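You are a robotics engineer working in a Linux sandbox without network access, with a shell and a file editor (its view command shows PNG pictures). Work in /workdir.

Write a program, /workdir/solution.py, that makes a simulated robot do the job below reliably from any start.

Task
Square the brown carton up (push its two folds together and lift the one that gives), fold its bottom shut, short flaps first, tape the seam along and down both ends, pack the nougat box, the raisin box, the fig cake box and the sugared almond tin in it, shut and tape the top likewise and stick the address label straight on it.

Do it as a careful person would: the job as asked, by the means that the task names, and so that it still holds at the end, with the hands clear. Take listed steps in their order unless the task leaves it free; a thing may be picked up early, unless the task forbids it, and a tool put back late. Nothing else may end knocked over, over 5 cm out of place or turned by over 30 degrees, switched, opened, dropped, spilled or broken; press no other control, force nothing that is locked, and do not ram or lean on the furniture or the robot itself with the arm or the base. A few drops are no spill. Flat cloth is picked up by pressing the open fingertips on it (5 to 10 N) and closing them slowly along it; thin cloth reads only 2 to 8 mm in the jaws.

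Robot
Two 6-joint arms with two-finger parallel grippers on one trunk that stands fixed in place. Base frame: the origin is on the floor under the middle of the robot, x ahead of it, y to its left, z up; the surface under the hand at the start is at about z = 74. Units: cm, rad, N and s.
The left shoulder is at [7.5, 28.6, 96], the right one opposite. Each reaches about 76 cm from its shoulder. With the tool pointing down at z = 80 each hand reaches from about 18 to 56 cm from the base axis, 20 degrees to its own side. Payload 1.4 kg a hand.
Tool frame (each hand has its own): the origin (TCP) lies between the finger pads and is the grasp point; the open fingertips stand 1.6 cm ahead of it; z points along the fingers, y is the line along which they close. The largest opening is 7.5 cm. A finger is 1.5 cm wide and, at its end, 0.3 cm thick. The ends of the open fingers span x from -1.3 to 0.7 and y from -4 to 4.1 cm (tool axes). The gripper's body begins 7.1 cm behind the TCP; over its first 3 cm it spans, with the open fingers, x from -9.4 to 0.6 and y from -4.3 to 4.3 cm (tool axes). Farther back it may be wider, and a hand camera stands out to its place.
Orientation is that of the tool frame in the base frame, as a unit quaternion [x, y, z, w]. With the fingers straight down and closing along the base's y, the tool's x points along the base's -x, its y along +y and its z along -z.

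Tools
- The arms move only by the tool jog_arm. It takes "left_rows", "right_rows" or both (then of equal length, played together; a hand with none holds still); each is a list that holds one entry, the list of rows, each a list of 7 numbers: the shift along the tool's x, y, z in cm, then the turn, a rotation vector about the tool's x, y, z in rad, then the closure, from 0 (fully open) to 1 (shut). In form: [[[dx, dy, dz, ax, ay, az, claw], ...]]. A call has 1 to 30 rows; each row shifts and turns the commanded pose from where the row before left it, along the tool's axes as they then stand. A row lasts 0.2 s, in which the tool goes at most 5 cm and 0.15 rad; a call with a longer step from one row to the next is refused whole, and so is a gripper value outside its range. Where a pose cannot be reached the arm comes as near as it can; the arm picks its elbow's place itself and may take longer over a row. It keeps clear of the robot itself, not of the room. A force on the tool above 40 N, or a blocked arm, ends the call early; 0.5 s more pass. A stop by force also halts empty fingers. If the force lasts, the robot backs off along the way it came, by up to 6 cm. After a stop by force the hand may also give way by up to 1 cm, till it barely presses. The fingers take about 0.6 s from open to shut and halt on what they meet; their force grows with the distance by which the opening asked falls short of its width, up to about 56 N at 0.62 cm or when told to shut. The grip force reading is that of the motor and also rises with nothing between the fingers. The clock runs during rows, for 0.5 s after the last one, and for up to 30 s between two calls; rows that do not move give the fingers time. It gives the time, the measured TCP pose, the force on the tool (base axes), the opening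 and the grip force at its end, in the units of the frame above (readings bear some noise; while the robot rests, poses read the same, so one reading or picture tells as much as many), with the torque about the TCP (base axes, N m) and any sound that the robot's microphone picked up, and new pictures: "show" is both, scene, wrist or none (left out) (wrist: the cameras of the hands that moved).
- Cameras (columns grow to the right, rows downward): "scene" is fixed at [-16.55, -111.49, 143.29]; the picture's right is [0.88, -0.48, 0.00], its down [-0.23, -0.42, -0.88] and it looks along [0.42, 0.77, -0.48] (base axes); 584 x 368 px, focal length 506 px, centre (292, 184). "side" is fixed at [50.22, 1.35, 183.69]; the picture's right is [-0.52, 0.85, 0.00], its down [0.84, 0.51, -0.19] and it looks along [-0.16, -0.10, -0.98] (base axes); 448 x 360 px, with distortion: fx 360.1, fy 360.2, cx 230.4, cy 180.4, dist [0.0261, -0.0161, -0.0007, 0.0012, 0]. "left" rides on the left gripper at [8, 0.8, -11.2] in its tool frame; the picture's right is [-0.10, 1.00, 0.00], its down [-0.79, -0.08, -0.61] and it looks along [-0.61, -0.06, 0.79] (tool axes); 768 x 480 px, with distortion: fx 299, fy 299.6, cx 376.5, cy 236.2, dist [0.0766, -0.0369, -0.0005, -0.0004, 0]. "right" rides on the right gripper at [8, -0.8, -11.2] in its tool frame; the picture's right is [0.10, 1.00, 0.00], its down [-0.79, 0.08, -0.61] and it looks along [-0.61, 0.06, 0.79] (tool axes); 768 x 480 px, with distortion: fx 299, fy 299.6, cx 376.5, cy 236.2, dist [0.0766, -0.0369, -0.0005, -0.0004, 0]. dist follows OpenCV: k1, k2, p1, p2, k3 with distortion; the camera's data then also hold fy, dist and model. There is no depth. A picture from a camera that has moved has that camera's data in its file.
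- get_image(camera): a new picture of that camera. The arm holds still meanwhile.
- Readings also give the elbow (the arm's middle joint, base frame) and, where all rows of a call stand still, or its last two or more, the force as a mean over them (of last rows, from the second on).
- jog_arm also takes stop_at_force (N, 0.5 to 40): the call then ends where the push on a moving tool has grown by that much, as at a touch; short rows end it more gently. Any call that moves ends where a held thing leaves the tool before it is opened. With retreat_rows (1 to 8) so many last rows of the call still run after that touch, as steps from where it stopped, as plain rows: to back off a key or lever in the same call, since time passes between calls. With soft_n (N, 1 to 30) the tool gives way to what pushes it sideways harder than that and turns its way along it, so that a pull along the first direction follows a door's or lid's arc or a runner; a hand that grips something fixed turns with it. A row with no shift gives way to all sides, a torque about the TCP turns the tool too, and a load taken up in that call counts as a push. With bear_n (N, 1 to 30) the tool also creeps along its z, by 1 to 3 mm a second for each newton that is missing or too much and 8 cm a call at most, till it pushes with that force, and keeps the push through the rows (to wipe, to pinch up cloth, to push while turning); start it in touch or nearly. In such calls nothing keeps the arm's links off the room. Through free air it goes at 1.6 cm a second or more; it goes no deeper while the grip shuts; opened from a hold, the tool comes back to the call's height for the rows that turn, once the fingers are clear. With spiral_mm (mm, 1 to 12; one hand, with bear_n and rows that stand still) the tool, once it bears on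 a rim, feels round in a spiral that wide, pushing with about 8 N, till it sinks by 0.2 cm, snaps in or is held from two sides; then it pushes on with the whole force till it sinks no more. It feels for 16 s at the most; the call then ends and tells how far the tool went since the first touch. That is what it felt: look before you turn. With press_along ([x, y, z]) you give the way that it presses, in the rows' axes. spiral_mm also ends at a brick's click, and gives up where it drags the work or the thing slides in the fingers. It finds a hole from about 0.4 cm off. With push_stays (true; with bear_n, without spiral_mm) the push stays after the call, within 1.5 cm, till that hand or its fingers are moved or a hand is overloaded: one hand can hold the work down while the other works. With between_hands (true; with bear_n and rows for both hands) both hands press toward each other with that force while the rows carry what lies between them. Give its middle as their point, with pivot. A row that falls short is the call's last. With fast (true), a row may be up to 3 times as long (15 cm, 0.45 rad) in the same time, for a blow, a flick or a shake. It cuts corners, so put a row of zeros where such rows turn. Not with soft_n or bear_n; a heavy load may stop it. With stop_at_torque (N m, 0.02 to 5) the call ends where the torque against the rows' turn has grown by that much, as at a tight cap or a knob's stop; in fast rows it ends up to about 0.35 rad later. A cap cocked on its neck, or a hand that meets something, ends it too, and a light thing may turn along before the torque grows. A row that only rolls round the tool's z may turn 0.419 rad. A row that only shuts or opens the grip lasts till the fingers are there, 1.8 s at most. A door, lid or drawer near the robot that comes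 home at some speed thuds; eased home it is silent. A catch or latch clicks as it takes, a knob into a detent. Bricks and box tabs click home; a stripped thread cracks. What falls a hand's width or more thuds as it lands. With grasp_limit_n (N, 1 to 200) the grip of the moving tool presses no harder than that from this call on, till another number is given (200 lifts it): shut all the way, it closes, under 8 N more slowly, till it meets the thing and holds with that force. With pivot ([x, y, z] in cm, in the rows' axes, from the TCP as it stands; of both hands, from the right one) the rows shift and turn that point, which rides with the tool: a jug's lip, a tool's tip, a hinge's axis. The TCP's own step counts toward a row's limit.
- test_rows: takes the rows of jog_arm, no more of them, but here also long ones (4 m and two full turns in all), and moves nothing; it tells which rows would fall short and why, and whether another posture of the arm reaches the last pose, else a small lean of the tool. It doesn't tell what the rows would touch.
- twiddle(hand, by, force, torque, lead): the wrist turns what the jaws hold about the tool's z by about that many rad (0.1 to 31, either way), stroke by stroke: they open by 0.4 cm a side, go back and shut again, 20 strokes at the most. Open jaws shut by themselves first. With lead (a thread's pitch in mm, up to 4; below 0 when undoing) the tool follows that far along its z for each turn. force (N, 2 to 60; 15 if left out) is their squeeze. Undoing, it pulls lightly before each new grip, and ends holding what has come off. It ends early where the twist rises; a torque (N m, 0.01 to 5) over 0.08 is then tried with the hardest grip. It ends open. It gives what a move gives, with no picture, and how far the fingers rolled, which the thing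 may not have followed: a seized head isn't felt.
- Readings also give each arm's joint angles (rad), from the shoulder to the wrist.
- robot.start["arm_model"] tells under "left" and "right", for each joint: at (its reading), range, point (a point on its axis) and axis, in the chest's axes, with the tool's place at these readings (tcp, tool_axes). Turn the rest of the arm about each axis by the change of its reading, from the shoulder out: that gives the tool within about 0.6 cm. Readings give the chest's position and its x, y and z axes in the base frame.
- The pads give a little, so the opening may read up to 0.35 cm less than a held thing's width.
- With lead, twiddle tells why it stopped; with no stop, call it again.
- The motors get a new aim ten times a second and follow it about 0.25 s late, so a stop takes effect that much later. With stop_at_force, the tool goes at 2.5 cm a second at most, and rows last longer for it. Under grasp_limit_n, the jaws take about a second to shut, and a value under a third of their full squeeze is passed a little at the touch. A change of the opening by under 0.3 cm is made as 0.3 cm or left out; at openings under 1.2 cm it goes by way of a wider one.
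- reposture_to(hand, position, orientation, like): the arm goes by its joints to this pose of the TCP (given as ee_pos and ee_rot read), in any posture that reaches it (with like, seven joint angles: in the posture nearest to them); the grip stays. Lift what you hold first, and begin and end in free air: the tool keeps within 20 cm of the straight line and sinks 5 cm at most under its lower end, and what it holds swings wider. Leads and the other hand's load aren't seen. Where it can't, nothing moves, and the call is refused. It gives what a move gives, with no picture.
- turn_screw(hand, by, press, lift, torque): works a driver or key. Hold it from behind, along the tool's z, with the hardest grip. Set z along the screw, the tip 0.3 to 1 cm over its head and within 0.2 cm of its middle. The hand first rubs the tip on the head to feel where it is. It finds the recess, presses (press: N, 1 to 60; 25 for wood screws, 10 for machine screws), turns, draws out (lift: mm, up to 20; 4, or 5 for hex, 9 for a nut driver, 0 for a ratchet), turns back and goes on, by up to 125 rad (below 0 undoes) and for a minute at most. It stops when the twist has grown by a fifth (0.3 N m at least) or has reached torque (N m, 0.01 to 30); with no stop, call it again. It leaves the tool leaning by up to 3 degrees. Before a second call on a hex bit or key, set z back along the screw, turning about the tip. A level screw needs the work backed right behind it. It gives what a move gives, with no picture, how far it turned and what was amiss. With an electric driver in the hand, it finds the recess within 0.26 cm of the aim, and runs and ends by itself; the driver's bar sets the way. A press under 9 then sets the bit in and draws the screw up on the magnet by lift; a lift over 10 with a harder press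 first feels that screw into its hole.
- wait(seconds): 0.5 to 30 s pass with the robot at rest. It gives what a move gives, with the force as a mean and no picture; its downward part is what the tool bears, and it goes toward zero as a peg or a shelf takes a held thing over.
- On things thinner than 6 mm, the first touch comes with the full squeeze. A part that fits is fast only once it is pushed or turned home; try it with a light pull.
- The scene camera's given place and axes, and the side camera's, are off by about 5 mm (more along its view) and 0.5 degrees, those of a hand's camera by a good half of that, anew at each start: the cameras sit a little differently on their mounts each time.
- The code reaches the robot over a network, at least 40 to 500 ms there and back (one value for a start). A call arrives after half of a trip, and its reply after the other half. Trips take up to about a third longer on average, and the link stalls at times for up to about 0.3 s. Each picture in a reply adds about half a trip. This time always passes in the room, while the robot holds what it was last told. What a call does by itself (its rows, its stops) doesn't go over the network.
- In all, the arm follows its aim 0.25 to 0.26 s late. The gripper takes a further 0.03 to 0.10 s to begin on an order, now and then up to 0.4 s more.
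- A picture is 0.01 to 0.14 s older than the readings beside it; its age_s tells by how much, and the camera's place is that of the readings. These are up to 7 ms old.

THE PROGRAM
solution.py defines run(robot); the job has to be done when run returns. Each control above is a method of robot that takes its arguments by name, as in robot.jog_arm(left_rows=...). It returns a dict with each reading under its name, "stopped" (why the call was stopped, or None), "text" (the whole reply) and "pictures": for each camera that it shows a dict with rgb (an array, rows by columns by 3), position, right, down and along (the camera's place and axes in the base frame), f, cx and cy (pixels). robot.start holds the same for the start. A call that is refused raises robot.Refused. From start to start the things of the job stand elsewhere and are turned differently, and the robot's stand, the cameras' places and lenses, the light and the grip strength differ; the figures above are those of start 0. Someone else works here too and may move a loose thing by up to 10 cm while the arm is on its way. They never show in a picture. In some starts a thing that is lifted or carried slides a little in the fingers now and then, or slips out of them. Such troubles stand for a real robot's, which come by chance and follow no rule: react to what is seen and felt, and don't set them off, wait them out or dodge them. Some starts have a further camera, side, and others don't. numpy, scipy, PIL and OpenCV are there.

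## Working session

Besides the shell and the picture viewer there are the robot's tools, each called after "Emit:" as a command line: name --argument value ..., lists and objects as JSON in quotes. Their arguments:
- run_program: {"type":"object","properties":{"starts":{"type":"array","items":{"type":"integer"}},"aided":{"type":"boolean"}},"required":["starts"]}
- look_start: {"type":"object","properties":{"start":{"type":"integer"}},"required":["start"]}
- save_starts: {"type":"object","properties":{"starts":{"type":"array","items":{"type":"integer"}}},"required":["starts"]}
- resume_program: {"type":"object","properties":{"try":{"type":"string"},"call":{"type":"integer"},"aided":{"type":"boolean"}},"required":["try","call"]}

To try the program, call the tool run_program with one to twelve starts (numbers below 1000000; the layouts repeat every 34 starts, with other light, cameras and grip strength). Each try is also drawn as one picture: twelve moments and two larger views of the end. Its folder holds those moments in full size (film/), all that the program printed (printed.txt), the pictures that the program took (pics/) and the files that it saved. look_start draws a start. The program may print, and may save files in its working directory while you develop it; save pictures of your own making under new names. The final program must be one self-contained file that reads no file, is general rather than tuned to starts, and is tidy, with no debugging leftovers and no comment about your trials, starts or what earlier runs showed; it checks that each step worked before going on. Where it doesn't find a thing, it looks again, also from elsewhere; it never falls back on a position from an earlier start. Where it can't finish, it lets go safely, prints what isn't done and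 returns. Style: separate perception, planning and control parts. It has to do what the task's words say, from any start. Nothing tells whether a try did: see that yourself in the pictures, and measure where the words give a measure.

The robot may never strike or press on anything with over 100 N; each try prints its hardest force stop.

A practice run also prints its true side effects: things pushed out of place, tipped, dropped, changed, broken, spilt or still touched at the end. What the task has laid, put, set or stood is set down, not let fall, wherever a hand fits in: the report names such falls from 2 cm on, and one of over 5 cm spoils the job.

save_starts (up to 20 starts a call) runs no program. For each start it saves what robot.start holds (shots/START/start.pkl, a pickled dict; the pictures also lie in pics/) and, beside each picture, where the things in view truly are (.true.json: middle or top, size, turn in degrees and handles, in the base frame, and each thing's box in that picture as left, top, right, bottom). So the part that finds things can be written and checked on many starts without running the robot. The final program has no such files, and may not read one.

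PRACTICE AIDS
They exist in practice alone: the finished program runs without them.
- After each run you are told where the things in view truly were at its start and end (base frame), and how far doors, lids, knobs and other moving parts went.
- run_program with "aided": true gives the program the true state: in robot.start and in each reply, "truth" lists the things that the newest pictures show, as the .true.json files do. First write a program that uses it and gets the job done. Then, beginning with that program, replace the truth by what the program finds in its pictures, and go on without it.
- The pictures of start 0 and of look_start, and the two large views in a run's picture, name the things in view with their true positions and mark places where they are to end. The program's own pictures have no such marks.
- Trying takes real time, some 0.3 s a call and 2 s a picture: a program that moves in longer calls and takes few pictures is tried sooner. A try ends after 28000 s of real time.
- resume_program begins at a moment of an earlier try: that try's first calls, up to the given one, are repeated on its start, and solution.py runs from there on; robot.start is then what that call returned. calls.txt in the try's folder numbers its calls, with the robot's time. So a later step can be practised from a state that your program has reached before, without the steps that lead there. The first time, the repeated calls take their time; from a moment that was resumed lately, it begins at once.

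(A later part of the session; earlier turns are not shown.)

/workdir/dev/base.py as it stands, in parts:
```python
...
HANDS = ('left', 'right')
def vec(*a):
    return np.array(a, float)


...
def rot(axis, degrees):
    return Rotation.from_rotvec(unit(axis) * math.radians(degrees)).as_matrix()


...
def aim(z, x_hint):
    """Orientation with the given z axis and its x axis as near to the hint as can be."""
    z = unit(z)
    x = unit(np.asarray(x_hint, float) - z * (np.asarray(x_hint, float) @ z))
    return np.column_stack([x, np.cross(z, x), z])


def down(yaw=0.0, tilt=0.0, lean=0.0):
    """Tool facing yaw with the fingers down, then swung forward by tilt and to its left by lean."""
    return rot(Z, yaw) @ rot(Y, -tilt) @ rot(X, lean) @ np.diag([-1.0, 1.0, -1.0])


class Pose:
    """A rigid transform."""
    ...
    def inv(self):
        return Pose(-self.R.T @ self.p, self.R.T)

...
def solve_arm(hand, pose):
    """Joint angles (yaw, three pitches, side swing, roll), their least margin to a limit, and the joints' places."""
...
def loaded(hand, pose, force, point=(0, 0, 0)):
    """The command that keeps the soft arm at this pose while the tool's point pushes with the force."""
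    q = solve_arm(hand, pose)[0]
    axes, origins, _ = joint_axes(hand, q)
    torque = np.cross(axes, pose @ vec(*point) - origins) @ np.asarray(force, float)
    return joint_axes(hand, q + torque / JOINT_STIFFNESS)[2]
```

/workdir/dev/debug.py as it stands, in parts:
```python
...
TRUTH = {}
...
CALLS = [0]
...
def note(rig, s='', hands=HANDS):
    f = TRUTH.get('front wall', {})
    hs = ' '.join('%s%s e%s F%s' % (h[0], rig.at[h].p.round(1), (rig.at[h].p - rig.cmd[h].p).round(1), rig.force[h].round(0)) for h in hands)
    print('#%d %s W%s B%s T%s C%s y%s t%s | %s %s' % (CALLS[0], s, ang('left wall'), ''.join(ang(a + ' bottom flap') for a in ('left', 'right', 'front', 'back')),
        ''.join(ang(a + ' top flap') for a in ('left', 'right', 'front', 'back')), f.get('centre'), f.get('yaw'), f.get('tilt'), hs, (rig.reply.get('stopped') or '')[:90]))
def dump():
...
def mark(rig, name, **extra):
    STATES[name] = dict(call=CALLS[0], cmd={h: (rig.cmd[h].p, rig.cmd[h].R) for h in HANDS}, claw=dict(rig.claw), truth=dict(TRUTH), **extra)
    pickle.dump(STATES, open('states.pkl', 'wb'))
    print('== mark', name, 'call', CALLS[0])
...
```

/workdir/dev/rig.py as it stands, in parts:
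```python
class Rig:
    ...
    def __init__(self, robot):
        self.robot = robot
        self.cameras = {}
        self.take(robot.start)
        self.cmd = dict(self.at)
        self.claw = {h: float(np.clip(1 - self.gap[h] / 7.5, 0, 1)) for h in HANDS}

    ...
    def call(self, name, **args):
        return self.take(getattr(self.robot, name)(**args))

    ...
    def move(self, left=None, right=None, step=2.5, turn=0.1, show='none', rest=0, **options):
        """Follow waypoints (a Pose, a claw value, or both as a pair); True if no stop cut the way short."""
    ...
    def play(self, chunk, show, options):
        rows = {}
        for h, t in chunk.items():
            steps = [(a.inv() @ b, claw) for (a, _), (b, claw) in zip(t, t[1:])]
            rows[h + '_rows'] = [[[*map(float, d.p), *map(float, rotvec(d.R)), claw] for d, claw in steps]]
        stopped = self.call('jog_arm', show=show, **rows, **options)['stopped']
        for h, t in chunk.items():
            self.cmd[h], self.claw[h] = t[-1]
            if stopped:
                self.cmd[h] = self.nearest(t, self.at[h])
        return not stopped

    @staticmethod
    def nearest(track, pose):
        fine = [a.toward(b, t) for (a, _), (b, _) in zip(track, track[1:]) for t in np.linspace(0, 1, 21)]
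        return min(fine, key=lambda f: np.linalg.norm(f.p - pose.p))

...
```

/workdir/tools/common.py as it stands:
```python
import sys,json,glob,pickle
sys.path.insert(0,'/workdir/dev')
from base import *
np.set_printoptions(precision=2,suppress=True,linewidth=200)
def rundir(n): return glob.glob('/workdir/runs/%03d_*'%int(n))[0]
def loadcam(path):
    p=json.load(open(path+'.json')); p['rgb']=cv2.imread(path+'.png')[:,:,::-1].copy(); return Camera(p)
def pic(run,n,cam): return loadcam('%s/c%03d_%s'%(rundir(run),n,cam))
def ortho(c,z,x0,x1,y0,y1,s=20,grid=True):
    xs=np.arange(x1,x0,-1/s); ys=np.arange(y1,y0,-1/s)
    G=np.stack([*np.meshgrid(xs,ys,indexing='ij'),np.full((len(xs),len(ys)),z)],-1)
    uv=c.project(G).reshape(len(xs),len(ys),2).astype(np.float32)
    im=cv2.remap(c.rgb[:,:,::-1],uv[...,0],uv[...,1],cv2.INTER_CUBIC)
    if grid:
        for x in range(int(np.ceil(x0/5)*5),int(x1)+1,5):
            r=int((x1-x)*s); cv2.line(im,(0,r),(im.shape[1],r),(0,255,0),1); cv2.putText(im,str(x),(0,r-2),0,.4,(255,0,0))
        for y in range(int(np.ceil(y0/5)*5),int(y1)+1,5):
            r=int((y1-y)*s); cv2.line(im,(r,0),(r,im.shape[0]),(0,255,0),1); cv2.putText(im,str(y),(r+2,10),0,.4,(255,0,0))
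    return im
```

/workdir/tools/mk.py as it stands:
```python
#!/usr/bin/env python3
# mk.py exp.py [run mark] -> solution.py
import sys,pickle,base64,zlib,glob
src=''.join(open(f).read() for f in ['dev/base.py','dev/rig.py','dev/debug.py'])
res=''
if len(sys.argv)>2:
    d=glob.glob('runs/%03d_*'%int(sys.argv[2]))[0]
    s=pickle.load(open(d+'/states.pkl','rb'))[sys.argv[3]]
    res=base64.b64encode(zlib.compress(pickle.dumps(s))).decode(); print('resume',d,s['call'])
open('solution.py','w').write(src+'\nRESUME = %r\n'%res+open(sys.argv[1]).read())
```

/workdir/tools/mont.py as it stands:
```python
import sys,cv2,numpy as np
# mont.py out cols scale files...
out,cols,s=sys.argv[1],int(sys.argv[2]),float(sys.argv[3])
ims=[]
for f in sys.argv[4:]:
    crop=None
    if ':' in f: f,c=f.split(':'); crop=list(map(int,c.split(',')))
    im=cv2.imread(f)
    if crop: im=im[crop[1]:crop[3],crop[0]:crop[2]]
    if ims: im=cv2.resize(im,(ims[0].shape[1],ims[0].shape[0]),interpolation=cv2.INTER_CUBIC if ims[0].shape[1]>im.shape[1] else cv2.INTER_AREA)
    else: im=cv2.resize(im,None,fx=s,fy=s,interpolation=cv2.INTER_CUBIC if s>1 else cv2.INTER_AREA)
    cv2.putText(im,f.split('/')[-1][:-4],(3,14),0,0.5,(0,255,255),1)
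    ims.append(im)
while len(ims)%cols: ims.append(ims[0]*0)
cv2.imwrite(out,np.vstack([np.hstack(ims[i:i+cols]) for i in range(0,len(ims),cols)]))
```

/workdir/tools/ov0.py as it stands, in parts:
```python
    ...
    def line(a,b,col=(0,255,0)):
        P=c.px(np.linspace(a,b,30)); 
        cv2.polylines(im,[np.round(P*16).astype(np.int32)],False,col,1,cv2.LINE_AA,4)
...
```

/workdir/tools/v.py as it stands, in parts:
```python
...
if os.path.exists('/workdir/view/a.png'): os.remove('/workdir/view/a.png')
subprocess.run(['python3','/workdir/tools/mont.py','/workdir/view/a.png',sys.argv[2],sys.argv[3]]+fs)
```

View /workdir/view/a.png

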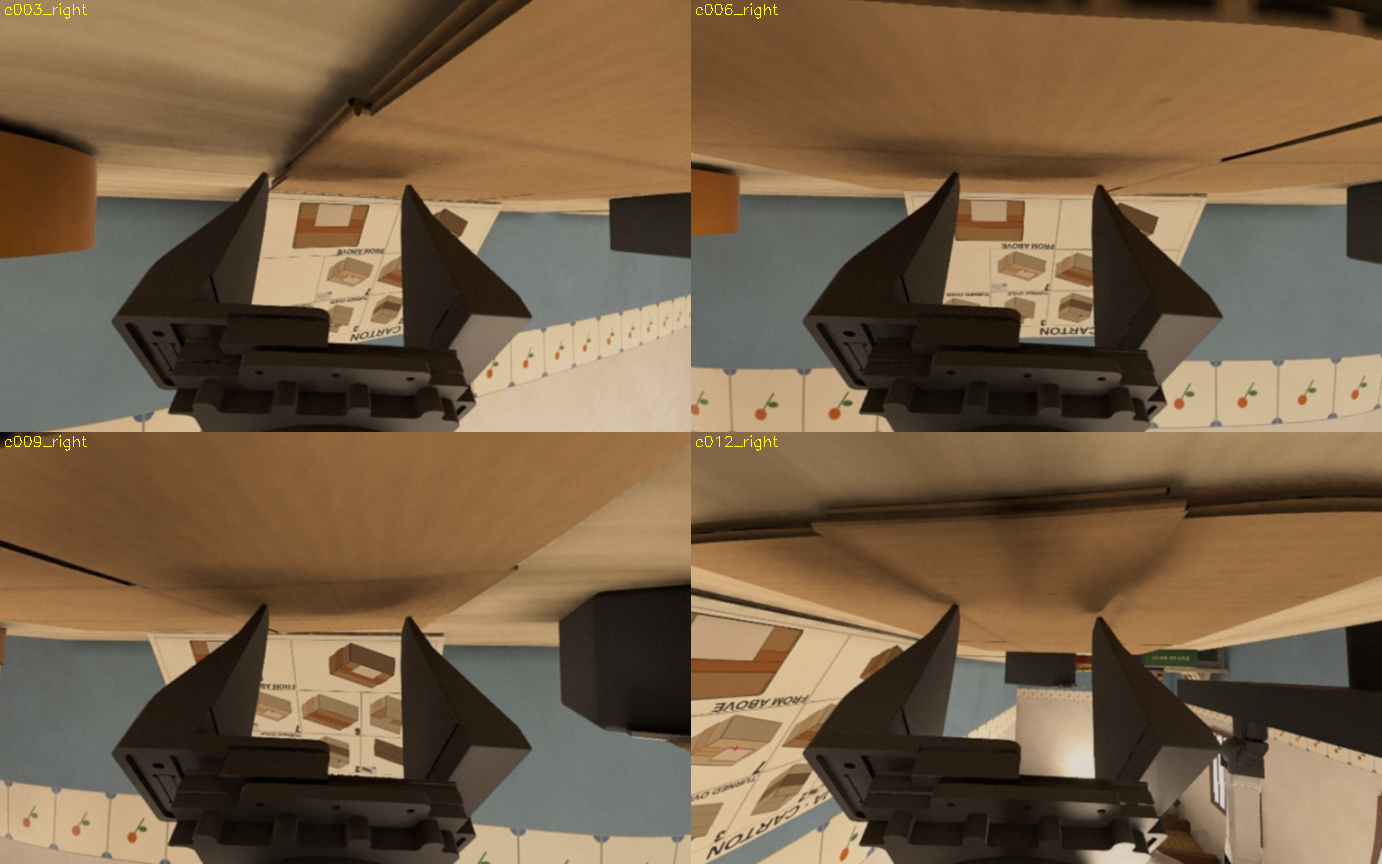

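```bash
cd /workdir && python3 tools/mont.py view/a.png 2 0.9 runs/005_start0/pics/028_right.png runs/005_start0/pics/031_right.png runs/005_start0/pics/034_right.png runs/005_start0/pics/038_right.png
```

```text
(no output)
```

View /workdir/view/a.png

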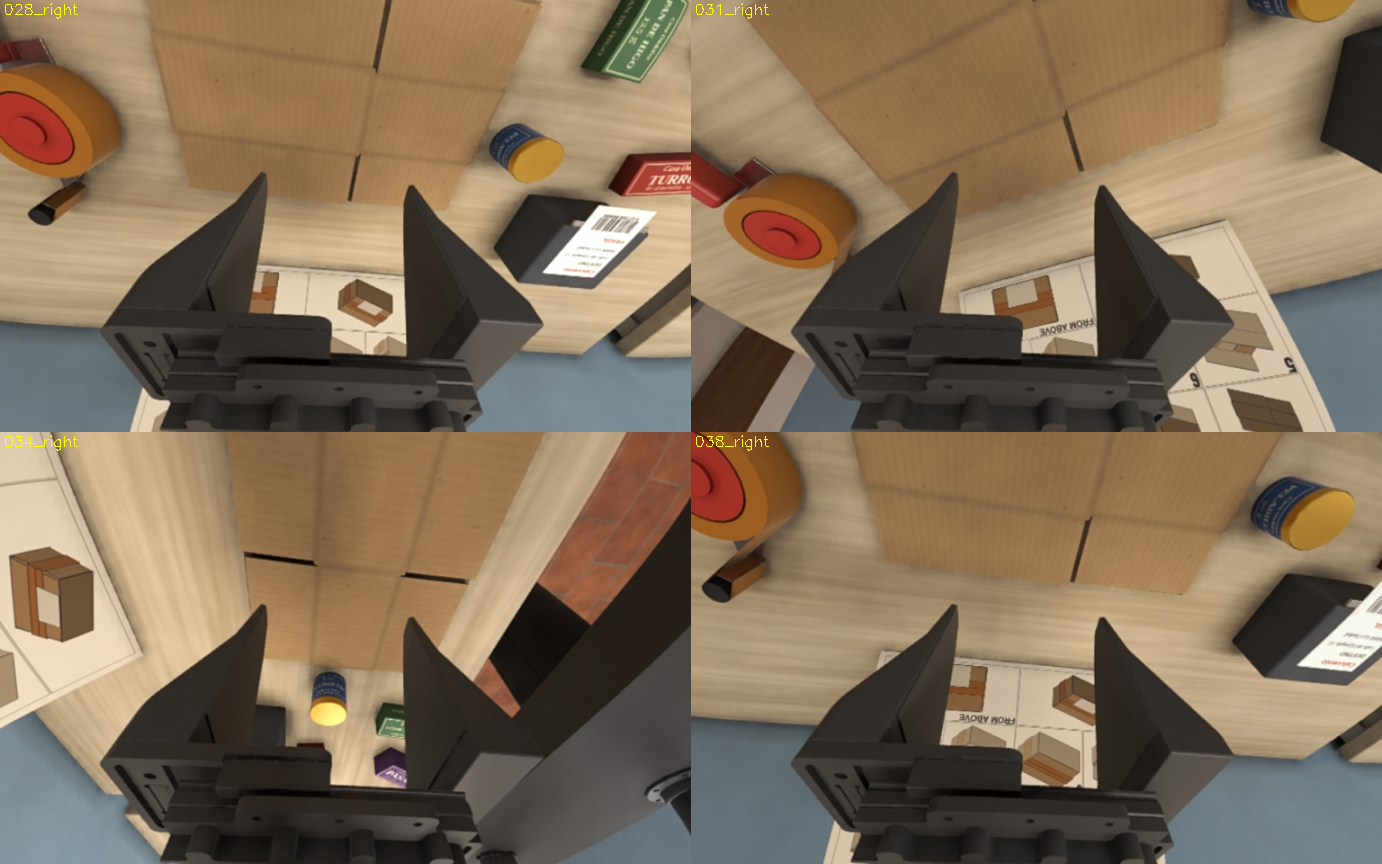

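```bash
cd /workdir && python3 tools/mont.py view/a.png 3 0.62 runs/003_start0/pics/006_right.png runs/003_start0/pics/009_right.png runs/003_start0/pics/010_right.png runs/003_start0/pics/011_right.png runs/003_start0/pics/012_right.png runs/003_start0/pics/001_right.png
```

```text
(no output)
```

View /workdir/view/a.png

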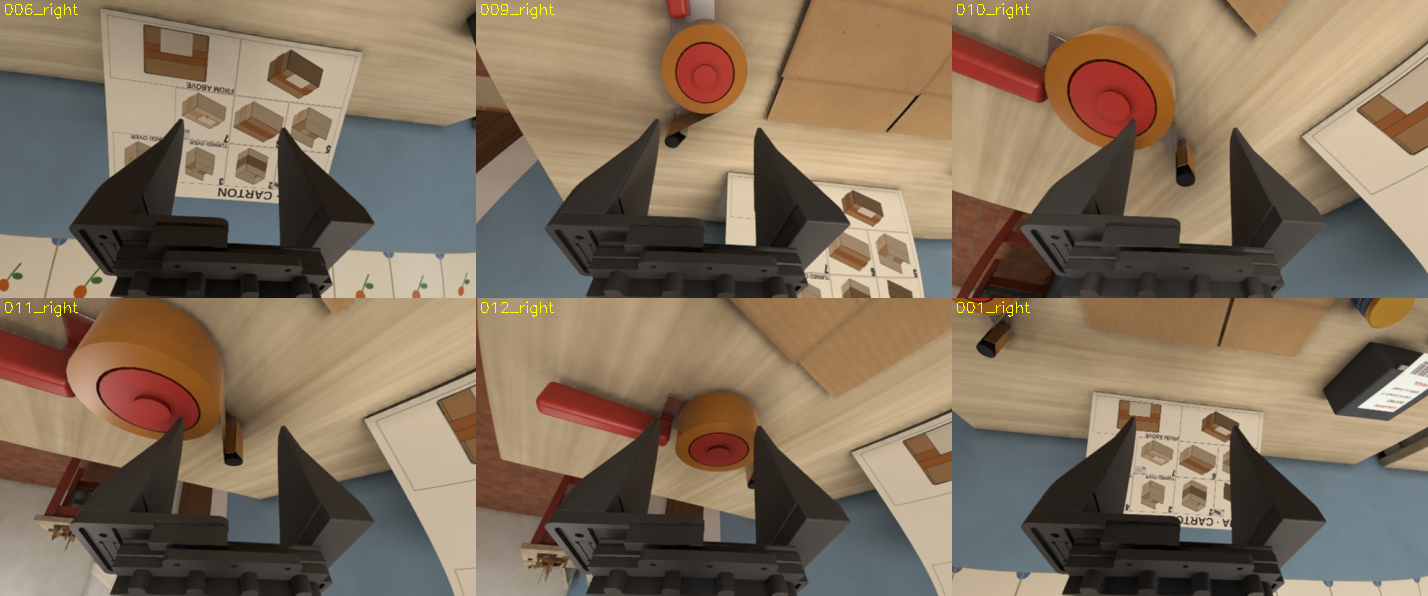

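```bash
cd /workdir && python3 - <<'EOF'
import cv2,numpy as np
a=cv2.imread('runs/003_start0/pics/006_right.png')[10:340,150:600]; a=cv2.resize(cv2.rotate(a,cv2.ROTATE_180),None,fx=1.7,fy=1.7,interpolation=cv2.INTER_CUBIC)
b=cv2.imread('runs/003_start0/pics/009_right.png')[0:260,270:470]; b=cv2.resize(cv2.rotate(b,cv2.ROTATE_180),None,fx=2.15,fy=2.15,interpolation=cv2.INTER_CUBIC)
h=min(a.shape[0],b.shape[0]); cv2.imwrite('view/a.png',np.hstack([a[:h],b[:h]]))
EOF
python3 -c "
import json
for s in (0,8,5):
  for c in ('right','side','scene','left'):
    for t in json.load(open(f'/workdir/shots/{s}/pics/000_{c}.true.json'))['things']:
        if 'tape' in t['name'] or 'gun' in t['name']: print(s,c,t)
"
```

```text
(no output)
```

View /workdir/view/a.png

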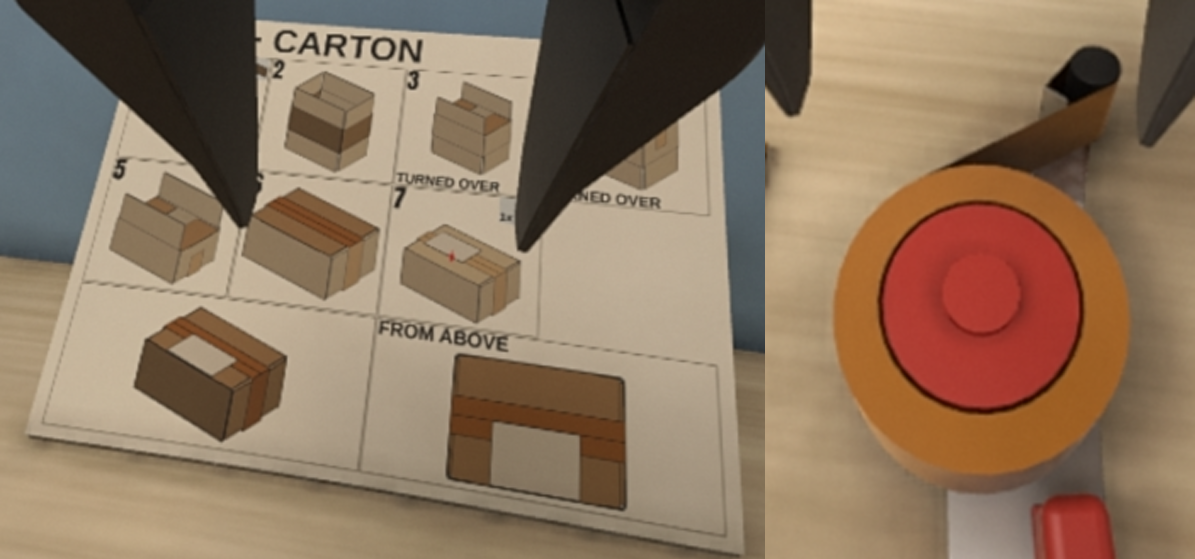

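```bash
cd /workdir && cat > tools/maps.py <<'EOF'
import sys; sys.path.insert(0,'/workdir/tools')
from common import *
ims=[]
for s in range(34):
    c=loadcam(f'/workdir/shots/{s}/pics/000_side')
    im=ortho(c,74.5,15,90,-75,50,s=2.4,grid=False)
    for x in (30,40,50,60): cv2.line(im,(0,int((90-x)*2.4)),(6,int((90-x)*2.4)),(0,255,0),1)
    cv2.line(im,(int(50*2.4),0),(int(50*2.4),im.shape[0]),(0,255,0),1)
    for yb in (30,-30): cv2.circle(im,(int((50-yb)*2.4),int(84*2.4)),int(50*2.4),(255,0,0),1)
    cv2.putText(im,str(s),(2,12),0,.5,(0,0,255),2)
    ims.append(im)
ims.append(ims[0]*0)
cv2.imwrite('/workdir/view/a.png',np.vstack([np.hstack(ims[i:i+5]) for i in range(0,35,5)]))
EOF
python3 tools/maps.py
```

```text
(no output)
```

View /workdir/view/a.png

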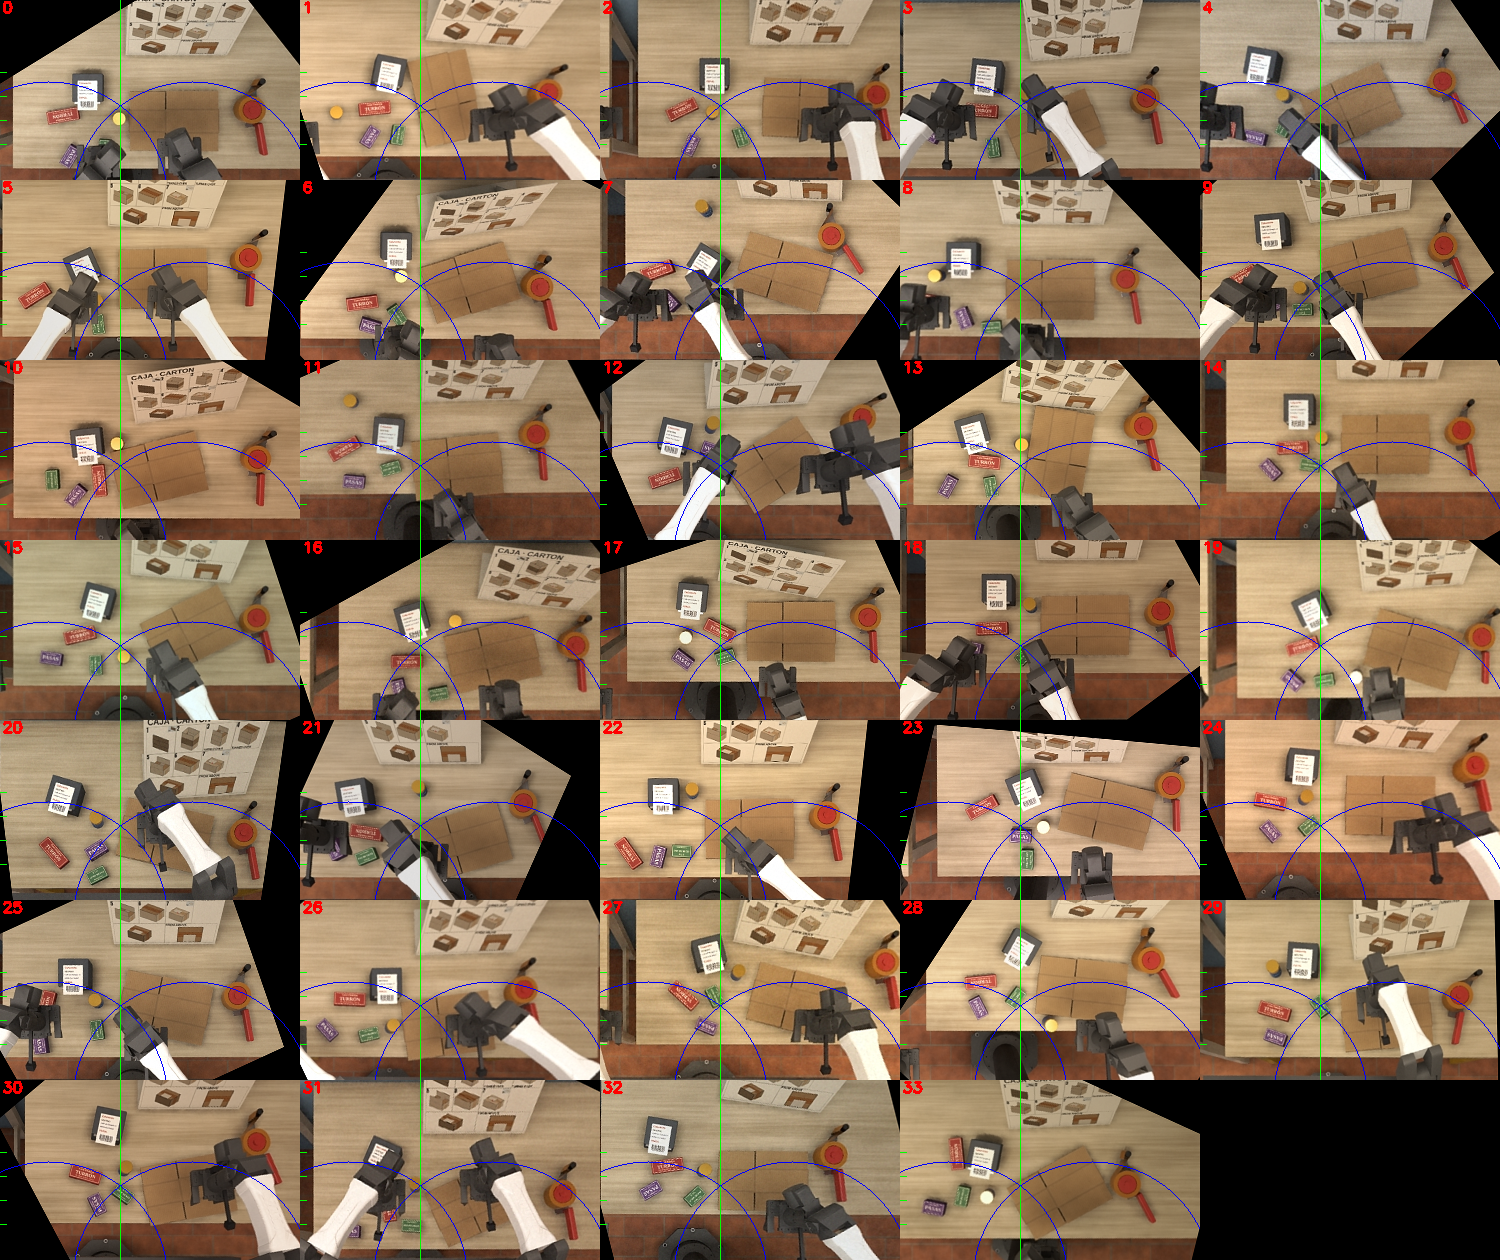

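```bash
cd /workdir
cat > tools/tapesearch.py <<'EOF'
import sys; sys.path.insert(0,'/workdir/tools')
from common import *
import itertools
def grip(gam,flip):
    z=vec(math.sin(math.radians(gam)),0,-math.cos(math.radians(gam)))
    return Pose((-20,4.4,-0.3),aim(z,vec(1,0,0)*(1 if flip else -1)+vec(0,0,1)*(1 if flip else -1)))
def gun(c,s,a,z,phi):
    p=math.radians(phi); u=-s*math.sin(p)-Z*math.cos(p); w=np.cross(Z,s)
    return Pose(c+s*a+Z*z,np.column_stack([u,np.cross(w,u),w]))
def marg(hand,P):
    q,m,J=solve_arm(hand,P)
    if J[3][0]<20 and J[3][2]<97 and abs(J[3][1])<42: m=min(m,-0.01)
    return m
res=[]
for hand in HANDS:
  for gam,flip in itertools.product((0,15,30,45,55),(0,1)):
    G=grip(gam,flip)
    for psi in range(0,360,15):
      s=vec(math.cos(math.radians(psi)),math.sin(math.radians(psi)),0)
      out=[]
      for x in (36,47):
        best=(-9,0)
        for y in (-25,-18,-12,-6,0):
          m=9
          for h in (9.6,17.1):
            c=vec(x,y,74+h)
            for a,z,phis in ((-12.2,-5,(-30,-15,0)),(-12.2,0.5,(-30,-15,0)),(0,1.2,(0,30,60)),(12.2,0.5,(70,90)),(12.2,-6,(70,90)),(12.2,-6,(40,))):
                m=min(m,max(marg(hand,gun(c,s,a,z,p)@G) for p in phis))
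                if m<-0.3: break
          if m>best[0]: best=(round(m,2),y)
        out.append(best)
      res.append((min(out[0][0],out[1][0]),hand,gam,flip,psi,out))
res.sort(key=lambda r:-r[0])
for hand in HANDS:
  for r in [r for r in res if r[1]==hand][:14]: print(r[1:5],[(float(a),b) for a,b in r[5]])
EOF
time python3 tools/tapesearch.py
```

```text
('left', 15, 1, 60) [(0.32, 0), (0.56, 0)]
('left', 0, 1, 45) [(0.28, -18), (0.62, -12)]
('left', 30, 1, 60) [(0.28, 0), (0.3, 0)]
('left', 15, 1, 45) [(0.56, -12), (0.22, -6)]
('left', 0, 1, 60) [(-0.03, -18), (0.28, 0)]
('left', 15, 1, 75) [(-0.03, 0), (0.28, 0)]
('left', 30, 1, 75) [(0.08, 0), (-0.18, 0)]
('left', 0, 1, 30) [(0.62, -18), (-0.19, 0)]
('left', 45, 1, 60) [(-0.0, 0), (-0.3, 0)]
('left', 30, 1, 45) [(0.27, -6), (-0.32, -12)]
('left', 15, 0, 105) [(-0.33, 0), (-0.32, 0)]
('left', 55, 1, 345) [(-0.32, -18), (-0.34, -6)]
('left', 15, 0, 345) [(-0.35, -6), (-0.32, -18)]
('left', 0, 1, 75) [(-0.36, -18), (-0.03, 0)]
('right', 15, 1, 90) [(0.09, -25), (0.28, -25)]
('right', 0, 1, 90) [(-0.01, -25), (0.35, -18)]
('right', 0, 1, 105) [(-0.01, -18), (0.43, -6)]
('right', 0, 1, 120) [(-0.01, -12), (-0.01, -12)]
('right', 0, 1, 135) [(-0.01, -6), (-0.01, -6)]
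('right', 15, 1, 105) [(-0.01, -25), (0.41, -25)]
('right', 15, 1, 120) [(-0.01, -25), (-0.01, -25)]
('right', 15, 1, 135) [(-0.01, -25), (-0.01, -18)]
('right', 15, 1, 150) [(-0.01, -12), (-0.01, -6)]
('right', 30, 1, 105) [(-0.01, -25), (0.22, -25)]
('right', 30, 1, 120) [(-0.01, -25), (-0.01, -25)]
('right', 30, 1, 135) [(-0.01, -25), (-0.01, -18)]
('right', 0, 1, 75) [(-0.04, -25), (0.24, -25)]
('right', 15, 1, 75) [(-0.06, -25), (0.02, -25)]
real	0m3.936s
user	0m3.779s
sys	0m0.125s
```

```bash
cd /workdir && sed -i 's/for a,z,phis in .*:/for a,z,phis in ((-11,1.2,(45,60,75)),(0,1.2,(45,60,75)),(12.2,0.5,(70,90)),(12.2,-6,(70,90)),(12.2,-6,(45,))):/; s/(0,15,30,45,55),(0,1)/(-15,0,15,30,45,55),(0,)/' tools/tapesearch.py && python3 tools/tapesearch.py
```

```text
('left', 15, 0, 105) [(-0.01, -25), (0.13, -25)]
('left', 30, 0, 105) [(-0.01, -25), (0.18, -25)]
('left', 30, 0, 120) [(-0.01, -25), (-0.01, -25)]
('left', 45, 0, 105) [(-0.01, -25), (0.18, -25)]
('left', 45, 0, 120) [(-0.01, -25), (-0.01, -25)]
('left', 55, 0, 105) [(-0.01, -25), (0.21, -25)]
('left', 55, 0, 120) [(-0.01, -25), (-0.01, -25)]
('left', 55, 0, 135) [(-0.01, -25), (-0.01, -25)]
('left', 15, 0, 120) [(-0.04, 0), (-0.01, -18)]
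('left', 45, 0, 90) [(-0.02, -25), (-0.06, -25)]
('left', 55, 0, 90) [(0.05, -25), (-0.09, -25)]
('left', 30, 0, 90) [(-0.1, -25), (-0.06, -25)]
('left', -15, 0, 15) [(-0.12, -6), (-0.06, 0)]
('left', 15, 0, 90) [(-0.12, -25), (-0.13, -25)]
('right', 15, 0, 195) [(-0.01, -6), (0.05, -6)]
('right', 30, 0, 210) [(-0.01, 0), (0.15, 0)]
('right', 45, 0, 210) [(-0.01, -6), (0.07, 0)]
('right', 55, 0, 210) [(-0.01, -6), (-0.01, -6)]
('right', 30, 0, 195) [(-0.06, -6), (-0.08, -12)]
('right', -15, 0, 75) [(-0.1, 0), (0.01, -6)]
('right', 55, 0, 225) [(-0.1, 0), (0.05, 0)]
('right', -15, 0, 90) [(-0.14, 0), (-0.07, 0)]
('right', 55, 0, 195) [(-0.16, 0), (-0.01, -12)]
('right', 45, 0, 195) [(-0.19, -12), (-0.01, -12)]
('right', -15, 0, 105) [(-0.21, 0), (-0.15, 0)]
('right', 45, 0, 225) [(-0.14, 0), (-0.21, 0)]
('right', -15, 0, 120) [(-0.25, 0), (-0.22, 0)]
('right', 15, 0, 180) [(-0.26, -18), (-0.03, -18)]
```

```bash
cd /workdir
python3 - <<'EOF'
s=open('/workdir/dev/rig.py').read()
s=s.replace("""        stopped = self.call('jog_arm', show=show, **rows, **options)['stopped']
        for h, t in chunk.items():
            self.cmd[h], self.claw[h] = t[-1]
            if stopped:
                self.cmd[h] = self.nearest(t, self.at[h])
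        return not stopped
""","""        reply = self.call('jog_arm', show=show, **rows, **options)
        stopped = reply['stopped'] or ''
        self.short = [h for h in chunk if h + ' hand out of reach' in reply['text']]
        for h, t in chunk.items():
            self.cmd[h], self.claw[h] = t[-1]
            if h in self.short or 'now the measured one' in stopped:
                self.cmd[h] = self.at[h]
            elif stopped:
                self.cmd[h] = self.nearest(t, self.at[h])
        return not stopped and not self.short

    def settle(self, show='none', **goals):
        \"\"\"Make up for the joints' friction by commanding the remaining error once more.\"\"\"
        return self.move(show=show, rest=1, **{h: goal @ self.at[h].inv() @ self.cmd[h] for h, goal in goals.items()})
""").replace("        self.cameras = {}\n","        self.cameras = {}\n        self.short = []\n")
open('/workdir/dev/rig.py','w').write(s)
s=open('/workdir/dev/debug.py').read()
s=s.replace("(rig.reply.get('stopped') or '')[:90]))","(rig.reply.get('stopped') or '')[15:75] + ''.join(str(v)[:90] for k, v in rig.reply.items() if 'out of reach' in k)))")
s=s.replace("f = TRUTH.get('front wall', {})","f = TRUTH.get('front wall', {}) if TRUTH.get('front wall', {}).get('call') == CALLS[0] else {}")
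s=s.replace("C%s y%s t%s | %s %s'","%s | %s %s'").replace("f.get('centre'), f.get('yaw'), f.get('tilt'), hs","('C%s y%s t%s' % (f.get('centre'), f.get('yaw'), f.get('tilt')) if f else 'L%s' % TRUTH.get('left wall', {}).get('centre')), hs")
open('/workdir/dev/debug.py','w').write(s)
EOF
cat > dev/exp.py <<'EOF'
TIP = vec(-0.25, 0, 1.6)
def tip(p, R, local=TIP): return Pose(vec(*p) - R @ local, R)
def experiment(rig, s):
    hx, A, B = 39.9, 6.5, -15.5
    RL = down(-40, 18)
    RR = rot(Y, -35) @ down(90)
    y = B - 5
    rig.move(left=(tip((44, -5, 88), RL), 1), right=(tip((hx - 10.5, y, 85), RR), 1))
    rig.move(left=tip((44, -5, 75), RL), right=tip((hx - 10.5, y, 74.6), RR), rest=1); note(rig, 'pre')
    rig.move(left=loaded('left', tip((44, -5, 74.3), RL), (0, 0, -13), TIP), step=1, rest=1); note(rig, 'press')
    z0 = 74.3
    P = lambda dx, dz, f=(0, 0, 0): loaded('right', tip((hx + dx, y, z0 + dz), RR), f, TIP)
    rig.move(right=[P(-7.2, 0), P(-7.2, 0, (4, 0, 0))], step=1, rest=1); note(rig, 'push', ['right'])
    for dx, dz, f in [(-7, 0.8, (4, 0, 3)), (-6, 1.5, (4, 0, 3)), (-4.5, 1.5, (4, 0, 3)), (-3, 1.5, (4, 0, 2)), (-1.5, 1.5, (3, 0, 1))]:
        rig.move(right=P(dx, dz, f), step=1, rest=1, show='scene'); note(rig, 'lift', ['right'])
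    mark(rig, 'lift')
EOF
python3 tools/mk.py dev/exp.py
```

```text
(no output)
```

Emit:
run_program --starts '[8]' --aided true

```text
start 8: the program ran to its end; ended at 17 s after 9 calls; force stops 0; side effects: pc carton left is still touched; pc carton back bottom is still touched; picture: runs/016_start8/film.png
truly, at the start (base frame, cm): brown carton middle [44.7, -4.5, 74.2], turned -90.0 degrees; nougat box middle [39.6, 37.1, 75.2], turned -98.0 degrees; brown carton inside top [40.5, -4.5, 81.8], turned -90.0 degrees; raisin box middle [32.9, 23.4, 75.8], turned 22.0 degrees; fig cake box middle [29.1, 12.1, 75.5], turned 95.0 degrees; sugared almond tin middle [50.3, 34.2, 76.9], turned -42.0 degrees; address label middle [55.2, 23.0, 81.5], turned -90.0 degrees; brown carton front bottom flap middle [36.1, -4.5, 74.2], turned to 0.0 degrees (shut 90.0, open 0.0); brown carton left bottom flap middle [36.5, -1.0, 74.8], turned to 0.0 degrees (shut 90.0, open 0.0); brown carton back bottom flap middle [36.1, -19.5, 75.1], turned to 0.0 degrees (shut 90.0, open 0.0); brown carton left wall middle [44.7, -1.0, 74.8], turned to 2.0 degrees (shut 90.0, open 0.0); brown carton right bottom flap middle [36.5, -23.0, 74.4], turned to -0.0 degrees (shut 90.0, open 0.0); label feeder middle [57.8, 23.0, 77.7], turned -90.0 degrees; brown carton back wall middle [44.7, -19.5, 75.1], turned to 178.0 degrees (shut 90.0, open 0.0); brown carton right wall middle [44.7, -23.0, 74.4], turned to 2.0 degrees (shut 90.0, open 0.0); brown carton left top flap middle [52.9, -1.0, 74.8], turned to 0.0 degrees (shut 90.0, open 0.0)
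truly, at the end (base frame, cm): brown carton middle [46.5, -3.9, 74.2], turned -80.0 degrees; nougat box middle [39.6, 37.1, 75.2], turned -98.0 degrees; brown carton inside top [42.4, -4.6, 81.8], turned -80.0 degrees; raisin box middle [32.9, 23.4, 75.8], turned 22.0 degrees; fig cake box middle [29.1, 12.1, 75.5], turned 95.0 degrees; sugared almond tin middle [50.3, 34.2, 76.9], turned -42.0 degrees; address label middle [55.2, 23.0, 81.5], turned -90.0 degrees; brown carton left wall middle [45.9, -0.4, 74.8], turned to 2.0 degrees (shut 90.0, open 0.0); brown carton back bottom flap middle [40.7, -20.2, 75.5], turned to -5.4 degrees (shut 90.0, open 0.0); brown carton right bottom flap middle [41.6, -23.6, 74.4], turned to -0.1 degrees (shut 90.0, open 0.0); brown carton left bottom flap middle [37.8, -1.9, 74.8], turned to 0.0 degrees (shut 90.0, open 0.0); brown carton front bottom flap middle [38.0, -5.4, 74.2], turned to 0.0 degrees (shut 90.0, open 0.0); brown carton left top flap middle [54.0, 1.0, 74.8], turned to 0.0 degrees (shut 90.0, open 0.0); brown carton front top flap middle [55.0, -2.4, 74.2], turned to 0.0 degrees (shut 90.0, open 0.0); brown carton back wall middle [49.1, -18.7, 75.1], turned to 178.0 degrees (shut 90.0, open 0.0); brown carton right wall middle [49.8, -22.1, 74.4], turned to 2.0 degrees (shut 90.0, open 0.0)
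truly, parts that move: brown carton front bottom flap turns from 90 (shut) to 0 (open) degrees: 0 at the start, 0 to 0 on the way, 0 at the end; brown carton left bottom flap turns from 90 (shut) to 0 (open) degrees: 0 at the start, 0 to 0 on the way, 0 at the end; brown carton back bottom flap turns from 90 (shut) to 0 (open) degrees: 0 at the start, -10.2 to 0.5 on the way, -5.4 at the end; brown carton left wall turns from 90 (shut) to 0 (open) degrees: 2 at the start, 2 to 2 on the way, 2 at the end; brown carton right bottom flap turns from 90 (shut) to 0 (open) degrees: -0 at the start, -0.1 to -0 on the way, -0.1 at the end; brown carton back wall turns from 90 (shut) to 0 (open) degrees: 178 at the start, 178 to 178 on the way, 178 at the end; brown carton right wall turns from 90 (shut) to 0 (open) degrees: 2 at the start, 2 to 2 on the way, 2 at the end; brown carton left top flap turns from 90 (shut) to 0 (open) degrees: 0 at the start, 0 to 0 on the way, 0 at the end
#2 pre W   2 B   0  -0   0   0 T   0  ?    0  ?  C[44.7, -4.5, 74.2] y-90.0 t0 | l[43.6 -4.8 77.5] e[ 0.1 -0.3  1.1] F[1. 0. 1.] r[ 28.8 -20.6  76.4] e[0.4 0.1 0.4] F[-0.  1.  1.] 
#3 press W   2 B   0  -0   0   0 T   0  ?    0  ?  C[44.7, -4.5, 74.2] y-90.0 t0 | l[43.2 -4.8 76.8] e[ 3.2 -3.4  5.9] F[-0.  0. 16.] r[ 28.8 -20.6  76.3] e[0.3 0.1 0.4] F[-1.  0.  2.] 
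#4 push W   2 B   0  -0   0   0 T   0  ?    0  ?  C[44.8, -4.5, 74.2] y-89.0 t0 | r[ 31.7 -21.1  75.8] e[-2.1 -1.3 -1.1] F[-5. -2.  3.] 
#5 lift W   2 B   0  -0   0  -3 T   0  ?    0  ?  C[44.9, -4.4, 74.2] y-89.0 t0 | r[ 32.  -21.2  76.4] e[-2.8 -1.6 -2.2] F[-4. -2. -2.] 
#6 lift W   2 B   0  -0   0  -8 T   0  ?    0  ?  C[45.3, -4.4, 74.2] y-87.0 t0 | r[ 32.8 -21.6  77.1] e[-3.  -1.9 -2.3] F[-3. -2. -4.] 
#7 lift W   2 B   0  -0   0 -10 T   0  ?    0  ?  C[45.9, -4.3, 74.2] y-84.0 t0 | r[ 34.4 -21.9  77.5] e[-3.  -2.2 -2.1] F[-3. -3. -2.] 
#8 lift W   2 B   0  -0   0  -9 T   0  ?    0  ?  C[46.3, -4.1, 74.2] y-81.0 t0 | r[ 35.6 -22.1  77.4] e[-3.2 -2.3 -2. ] F[-3. -3. -2.] 
#9 lift W   2 B   0  -0   0  -5 T   0  ?    0  ?  C[46.5, -3.9, 74.2] y-80.0 t0 | r[ 36.3 -22.2  76.9] e[-3.2 -2.2 -1.7] F[-4. -3. -1.] 
== mark lift call 9
```

```bash
cd /workdir && cat > dev/exp.py <<'EOF'
TIP = vec(-0.25, 0, 1.6)
def tip(p, R, local=TIP): return Pose(vec(*p) - R @ local, R)
def experiment(rig, s):
    hx, A, B = 39.9, 6.5, -15.5
    RR = down(10, 10)
    RL = rot(Z, -20) @ rot(Y, -47) @ down(-90)
    y = B - 2.5
    press = (hx + 9, B - 3, 74.3)
    rig.move(right=(tip(vec(*press) + Z * 12, RR), 1), left=(tip((hx - 10.5, y + 10, 88), RL), 1))
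    rig.move(right=tip(vec(*press) + Z, RR), left=tip((hx - 9.5, y, 76), RL), rest=1); note(rig, 'pre')
    rig.move(right=loaded('right', tip(press, RR), (0, 0, -20), TIP), left=tip((hx - 9.5, y, 73.3), RL), step=1, rest=1); note(rig, 'press')
    z0 = 74.2
    P = lambda dx, dz, f=(0, 0, 0): loaded('left', tip((hx + dx, y, z0 + dz), RL), f, TIP)
    print([solve_arm('left', P(a, b))[1] for a, b in ((-7, 0), (1, 6))])
    rig.move(left=[P(-7.2, -0.8), P(-7.2, -0.8, (3, 0, 0))], step=1, rest=1, show='both'); note(rig, 'push', ['left'])
    for a, r in [(8, 7.3), (16, 7.3), (30, 7.2), (45, 7), (60, 6.5), (80, 6), (105, 6)]:
        c, sn = math.cos(math.radians(a)), math.sin(math.radians(a))
        f = vec(sn, 0, c) * 3 + vec(c, 0, -sn) * 3 * max(0, 1 - a / 60)
        rig.move(left=P(-r * c, r * sn, f), step=1, rest=1, show='scene'); note(rig, 'lift%d' % a, ['left'])
    rig.move(left=P(-8, 8), rest=1, show='scene'); note(rig, 'back', ['left'])
    mark(rig, 'lift')
EOF
python3 tools/mk.py dev/exp.py
```

```text
(no output)
```

Emit:
run_program --starts '[8]' --aided true

```text
start 8: the program ran to its end; ended at 20 s after 12 calls; force stops 0; side effects: pc carton back is still touched; picture: runs/017_start8/film.png
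truly, at the start (base frame, cm): brown carton middle [44.7, -4.5, 74.2], turned -90.0 degrees; nougat box middle [39.6, 37.1, 75.2], turned -98.0 degrees; brown carton inside top [40.5, -4.5, 81.8], turned -90.0 degrees; raisin box middle [32.9, 23.4, 75.8], turned 22.0 degrees; fig cake box middle [29.1, 12.1, 75.5], turned 95.0 degrees; sugared almond tin middle [50.3, 34.2, 76.9], turned -42.0 degrees; address label middle [55.2, 23.0, 81.5], turned -90.0 degrees; brown carton front bottom flap middle [36.1, -4.5, 74.2], turned to 0.0 degrees (shut 90.0, open 0.0); brown carton left bottom flap middle [36.5, -1.0, 74.8], turned to 0.0 degrees (shut 90.0, open 0.0); brown carton back bottom flap middle [36.1, -19.5, 75.1], turned to 0.0 degrees (shut 90.0, open 0.0); brown carton left wall middle [44.7, -1.0, 74.8], turned to 2.0 degrees (shut 90.0, open 0.0); brown carton right bottom flap middle [36.5, -23.0, 74.4], turned to -0.0 degrees (shut 90.0, open 0.0); label feeder middle [57.8, 23.0, 77.7], turned -90.0 degrees; brown carton back wall middle [44.7, -19.5, 75.1], turned to 178.0 degrees (shut 90.0, open 0.0); brown carton right wall middle [44.7, -23.0, 74.4], turned to 2.0 degrees (shut 90.0, open 0.0); brown carton left top flap middle [52.9, -1.0, 74.8], turned to 0.0 degrees (shut 90.0, open 0.0)
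truly, at the end (base frame, cm): brown carton middle [44.6, -4.7, 74.6], turned -89.0 degrees; nougat box middle [39.6, 37.1, 75.2], turned -98.0 degrees; brown carton inside top [40.4, -5.0, 82.2], turned -89.0 degrees; raisin box middle [32.9, 23.4, 75.8], turned 22.0 degrees; fig cake box middle [29.1, 12.1, 75.5], turned 95.0 degrees; sugared almond tin middle [50.3, 34.2, 76.9], turned -42.0 degrees; address label middle [55.2, 23.0, 81.5], turned -90.0 degrees; brown carton back wall middle [44.9, -19.7, 74.9], turned to 178.0 degrees (shut 90.0, open 0.0); brown carton back top flap middle [53.6, -19.5, 74.9], turned to 0.0 degrees (shut 90.0, open 0.0); brown carton right wall middle [45.0, -23.2, 74.2], turned to 2.0 degrees (shut 90.0, open 0.0); brown carton back bottom flap middle [36.3, -19.9, 74.9], turned to 0.0 degrees (shut 90.0, open 0.0); brown carton right bottom flap middle [36.8, -23.4, 74.2], turned to 0.0 degrees (shut 90.0, open 0.0); brown carton front bottom flap middle [35.9, -4.9, 74.6], turned to -0.0 degrees (shut 90.0, open 0.0); brown carton front top flap middle [53.2, -4.5, 74.6], turned to -0.0 degrees (shut 90.0, open 0.0); brown carton left bottom flap middle [36.2, -1.4, 75.3], turned to 0.0 degrees (shut 90.0, open 0.0); brown carton left wall middle [44.5, -1.2, 75.3], turned to 2.0 degrees (shut 90.0, open 0.0)
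truly, parts that move: brown carton front bottom flap turns from 90 (shut) to 0 (open) degrees: 0 at the start, 0 to 0 on the way, -0 at the end; brown carton left bottom flap turns from 90 (shut) to 0 (open) degrees: 0 at the start, 0 to 0 on the way, 0 at the end; brown carton back bottom flap turns from 90 (shut) to 0 (open) degrees: 0 at the start, 0 to 0 on the way, 0 at the end; brown carton left wall turns from 90 (shut) to 0 (open) degrees: 2 at the start, 2 to 2 on the way, 2 at the end; brown carton right bottom flap turns from 90 (shut) to 0 (open) degrees: -0 at the start, -0 to -0 on the way, 0 at the end; brown carton back wall turns from 90 (shut) to 0 (open) degrees: 178 at the start, 178 to 178 on the way, 178 at the end; brown carton right wall turns from 90 (shut) to 0 (open) degrees: 2 at the start, 2 to 2 on the way, 2 at the end; brown carton left top flap turns from 90 (shut) to 0 (open) degrees: 0 at the start, 0 to 0 on the way, 0 at the end
#2 pre W   2 B   0  -0   0   0 T   0~  ?    0   0 C[44.7, -4.5, 74.2] y-90.0 t0 | l[ 29.3 -16.   78.8] e[0. 0. 0.] F[0. 2. 1.] r[ 48.8 -18.5  77.7] e[0.4 0.1 0.9] F[0. 1. 1.] row 7 (row 7: the arm would meet the robot's body; short by 1.7 cm and 0.0 rad)
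#3 press W   2 B   0  -0   0   0 T   0~  ?    0   0 C[44.7, -4.5, 74.2] y-90.0 t0 | l[ 29.3 -16.   78.8] e[0. 0. 0.] F[-1.  2.  0.] r[ 48.2 -18.6  77. ] e[4.3 1.2 6.4] F[1. 1. 1.] row 1 (row 1: the arm would meet the robot's body; short by 0.6 cm and 0.0 rad)
[0.8032916017849047, 0.5896249734675678]
#4 push W   2 B   0  -0   0   0 T   0~  ?    0   0 C[44.7, -4.5, 74.3] y-90.0 t0 | l[ 29.3 -16.   78.7] e[0. 0. 0.] F[0. 1. 0.] row 1 (row 1: the arm would meet the robot's body; short by 0.7 cm and 0.0 rad)
#5 lift8 W   2 B   0  -0  -0   0 T   0~  ?   -0   0 C[44.7, -4.5, 74.3] y-90.0 t1 | l[ 33.2 -17.8  78.5] e[-0.3 -0.2 -0.1] F[-0.  2.  0.] 
#6 lift16 W   2 B   0  -0  -0   0 T   0~  ?   -0   0 C[44.7, -4.5, 74.3] y-90.0 t1 | l[ 33.5 -17.7  78.6] e[-0.1 -0.2 -0.8] F[0. 1. 1.] 
#7 lift30 W   2 B   0  -0  -0   0 T   0~  ?   -0   0 C[44.7, -4.5, 74.3] y-90.0 t1 | l[ 33.9 -17.1  78.8] e[-0.4  0.3 -1.8] F[ 0.  0. -0.] 
#8 lift45 W   2 B   0  -0  -0   0 T   0~  ?   -0   0 C[44.7, -4.5, 74.4] y-90.0 t1 | l[ 35.1 -17.1  80.4] e[-0.3  0.3 -1.5] F[ 0. -1. -1.] 
#9 lift60 W   2 B   0  -0  -0   0 T   0~  ?   -0   0 C[44.7, -4.5, 74.4] y-90.0 t1 | l[ 36.7 -17.   81.1] e[-0.4  0.4 -1.5] F[-0.  0. -1.] 
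#10 lift80 W   2 B   0  -0  -0   0 T   0~  ?   -0   0 C[44.7, -4.5, 74.4] y-90.0 t1 | l[ 39.1 -17.1  82.1] e[-0.2 -0.  -0.2] F[-1.  2. -0.] 
#11 lift105 W   2 B   0   0  -0   0 T   0~  ?   -0   0 C[44.6, -4.7, 74.6] y-89.0 t2 | l[ 40.4 -17.5  82.2] e[-1.2 -0.8  0.9] F[-6.  6.  3.] 
#12 back W   2 B   0   0  -0   0 T   0~  ?   -0   0 C[44.6, -4.7, 74.6] y-89.0 t2 | l[ 31.1 -17.4  82.2] e[ 0.2 -0.1 -1.1] F[ 1. -1. -0.] 
== mark lift call 12
```

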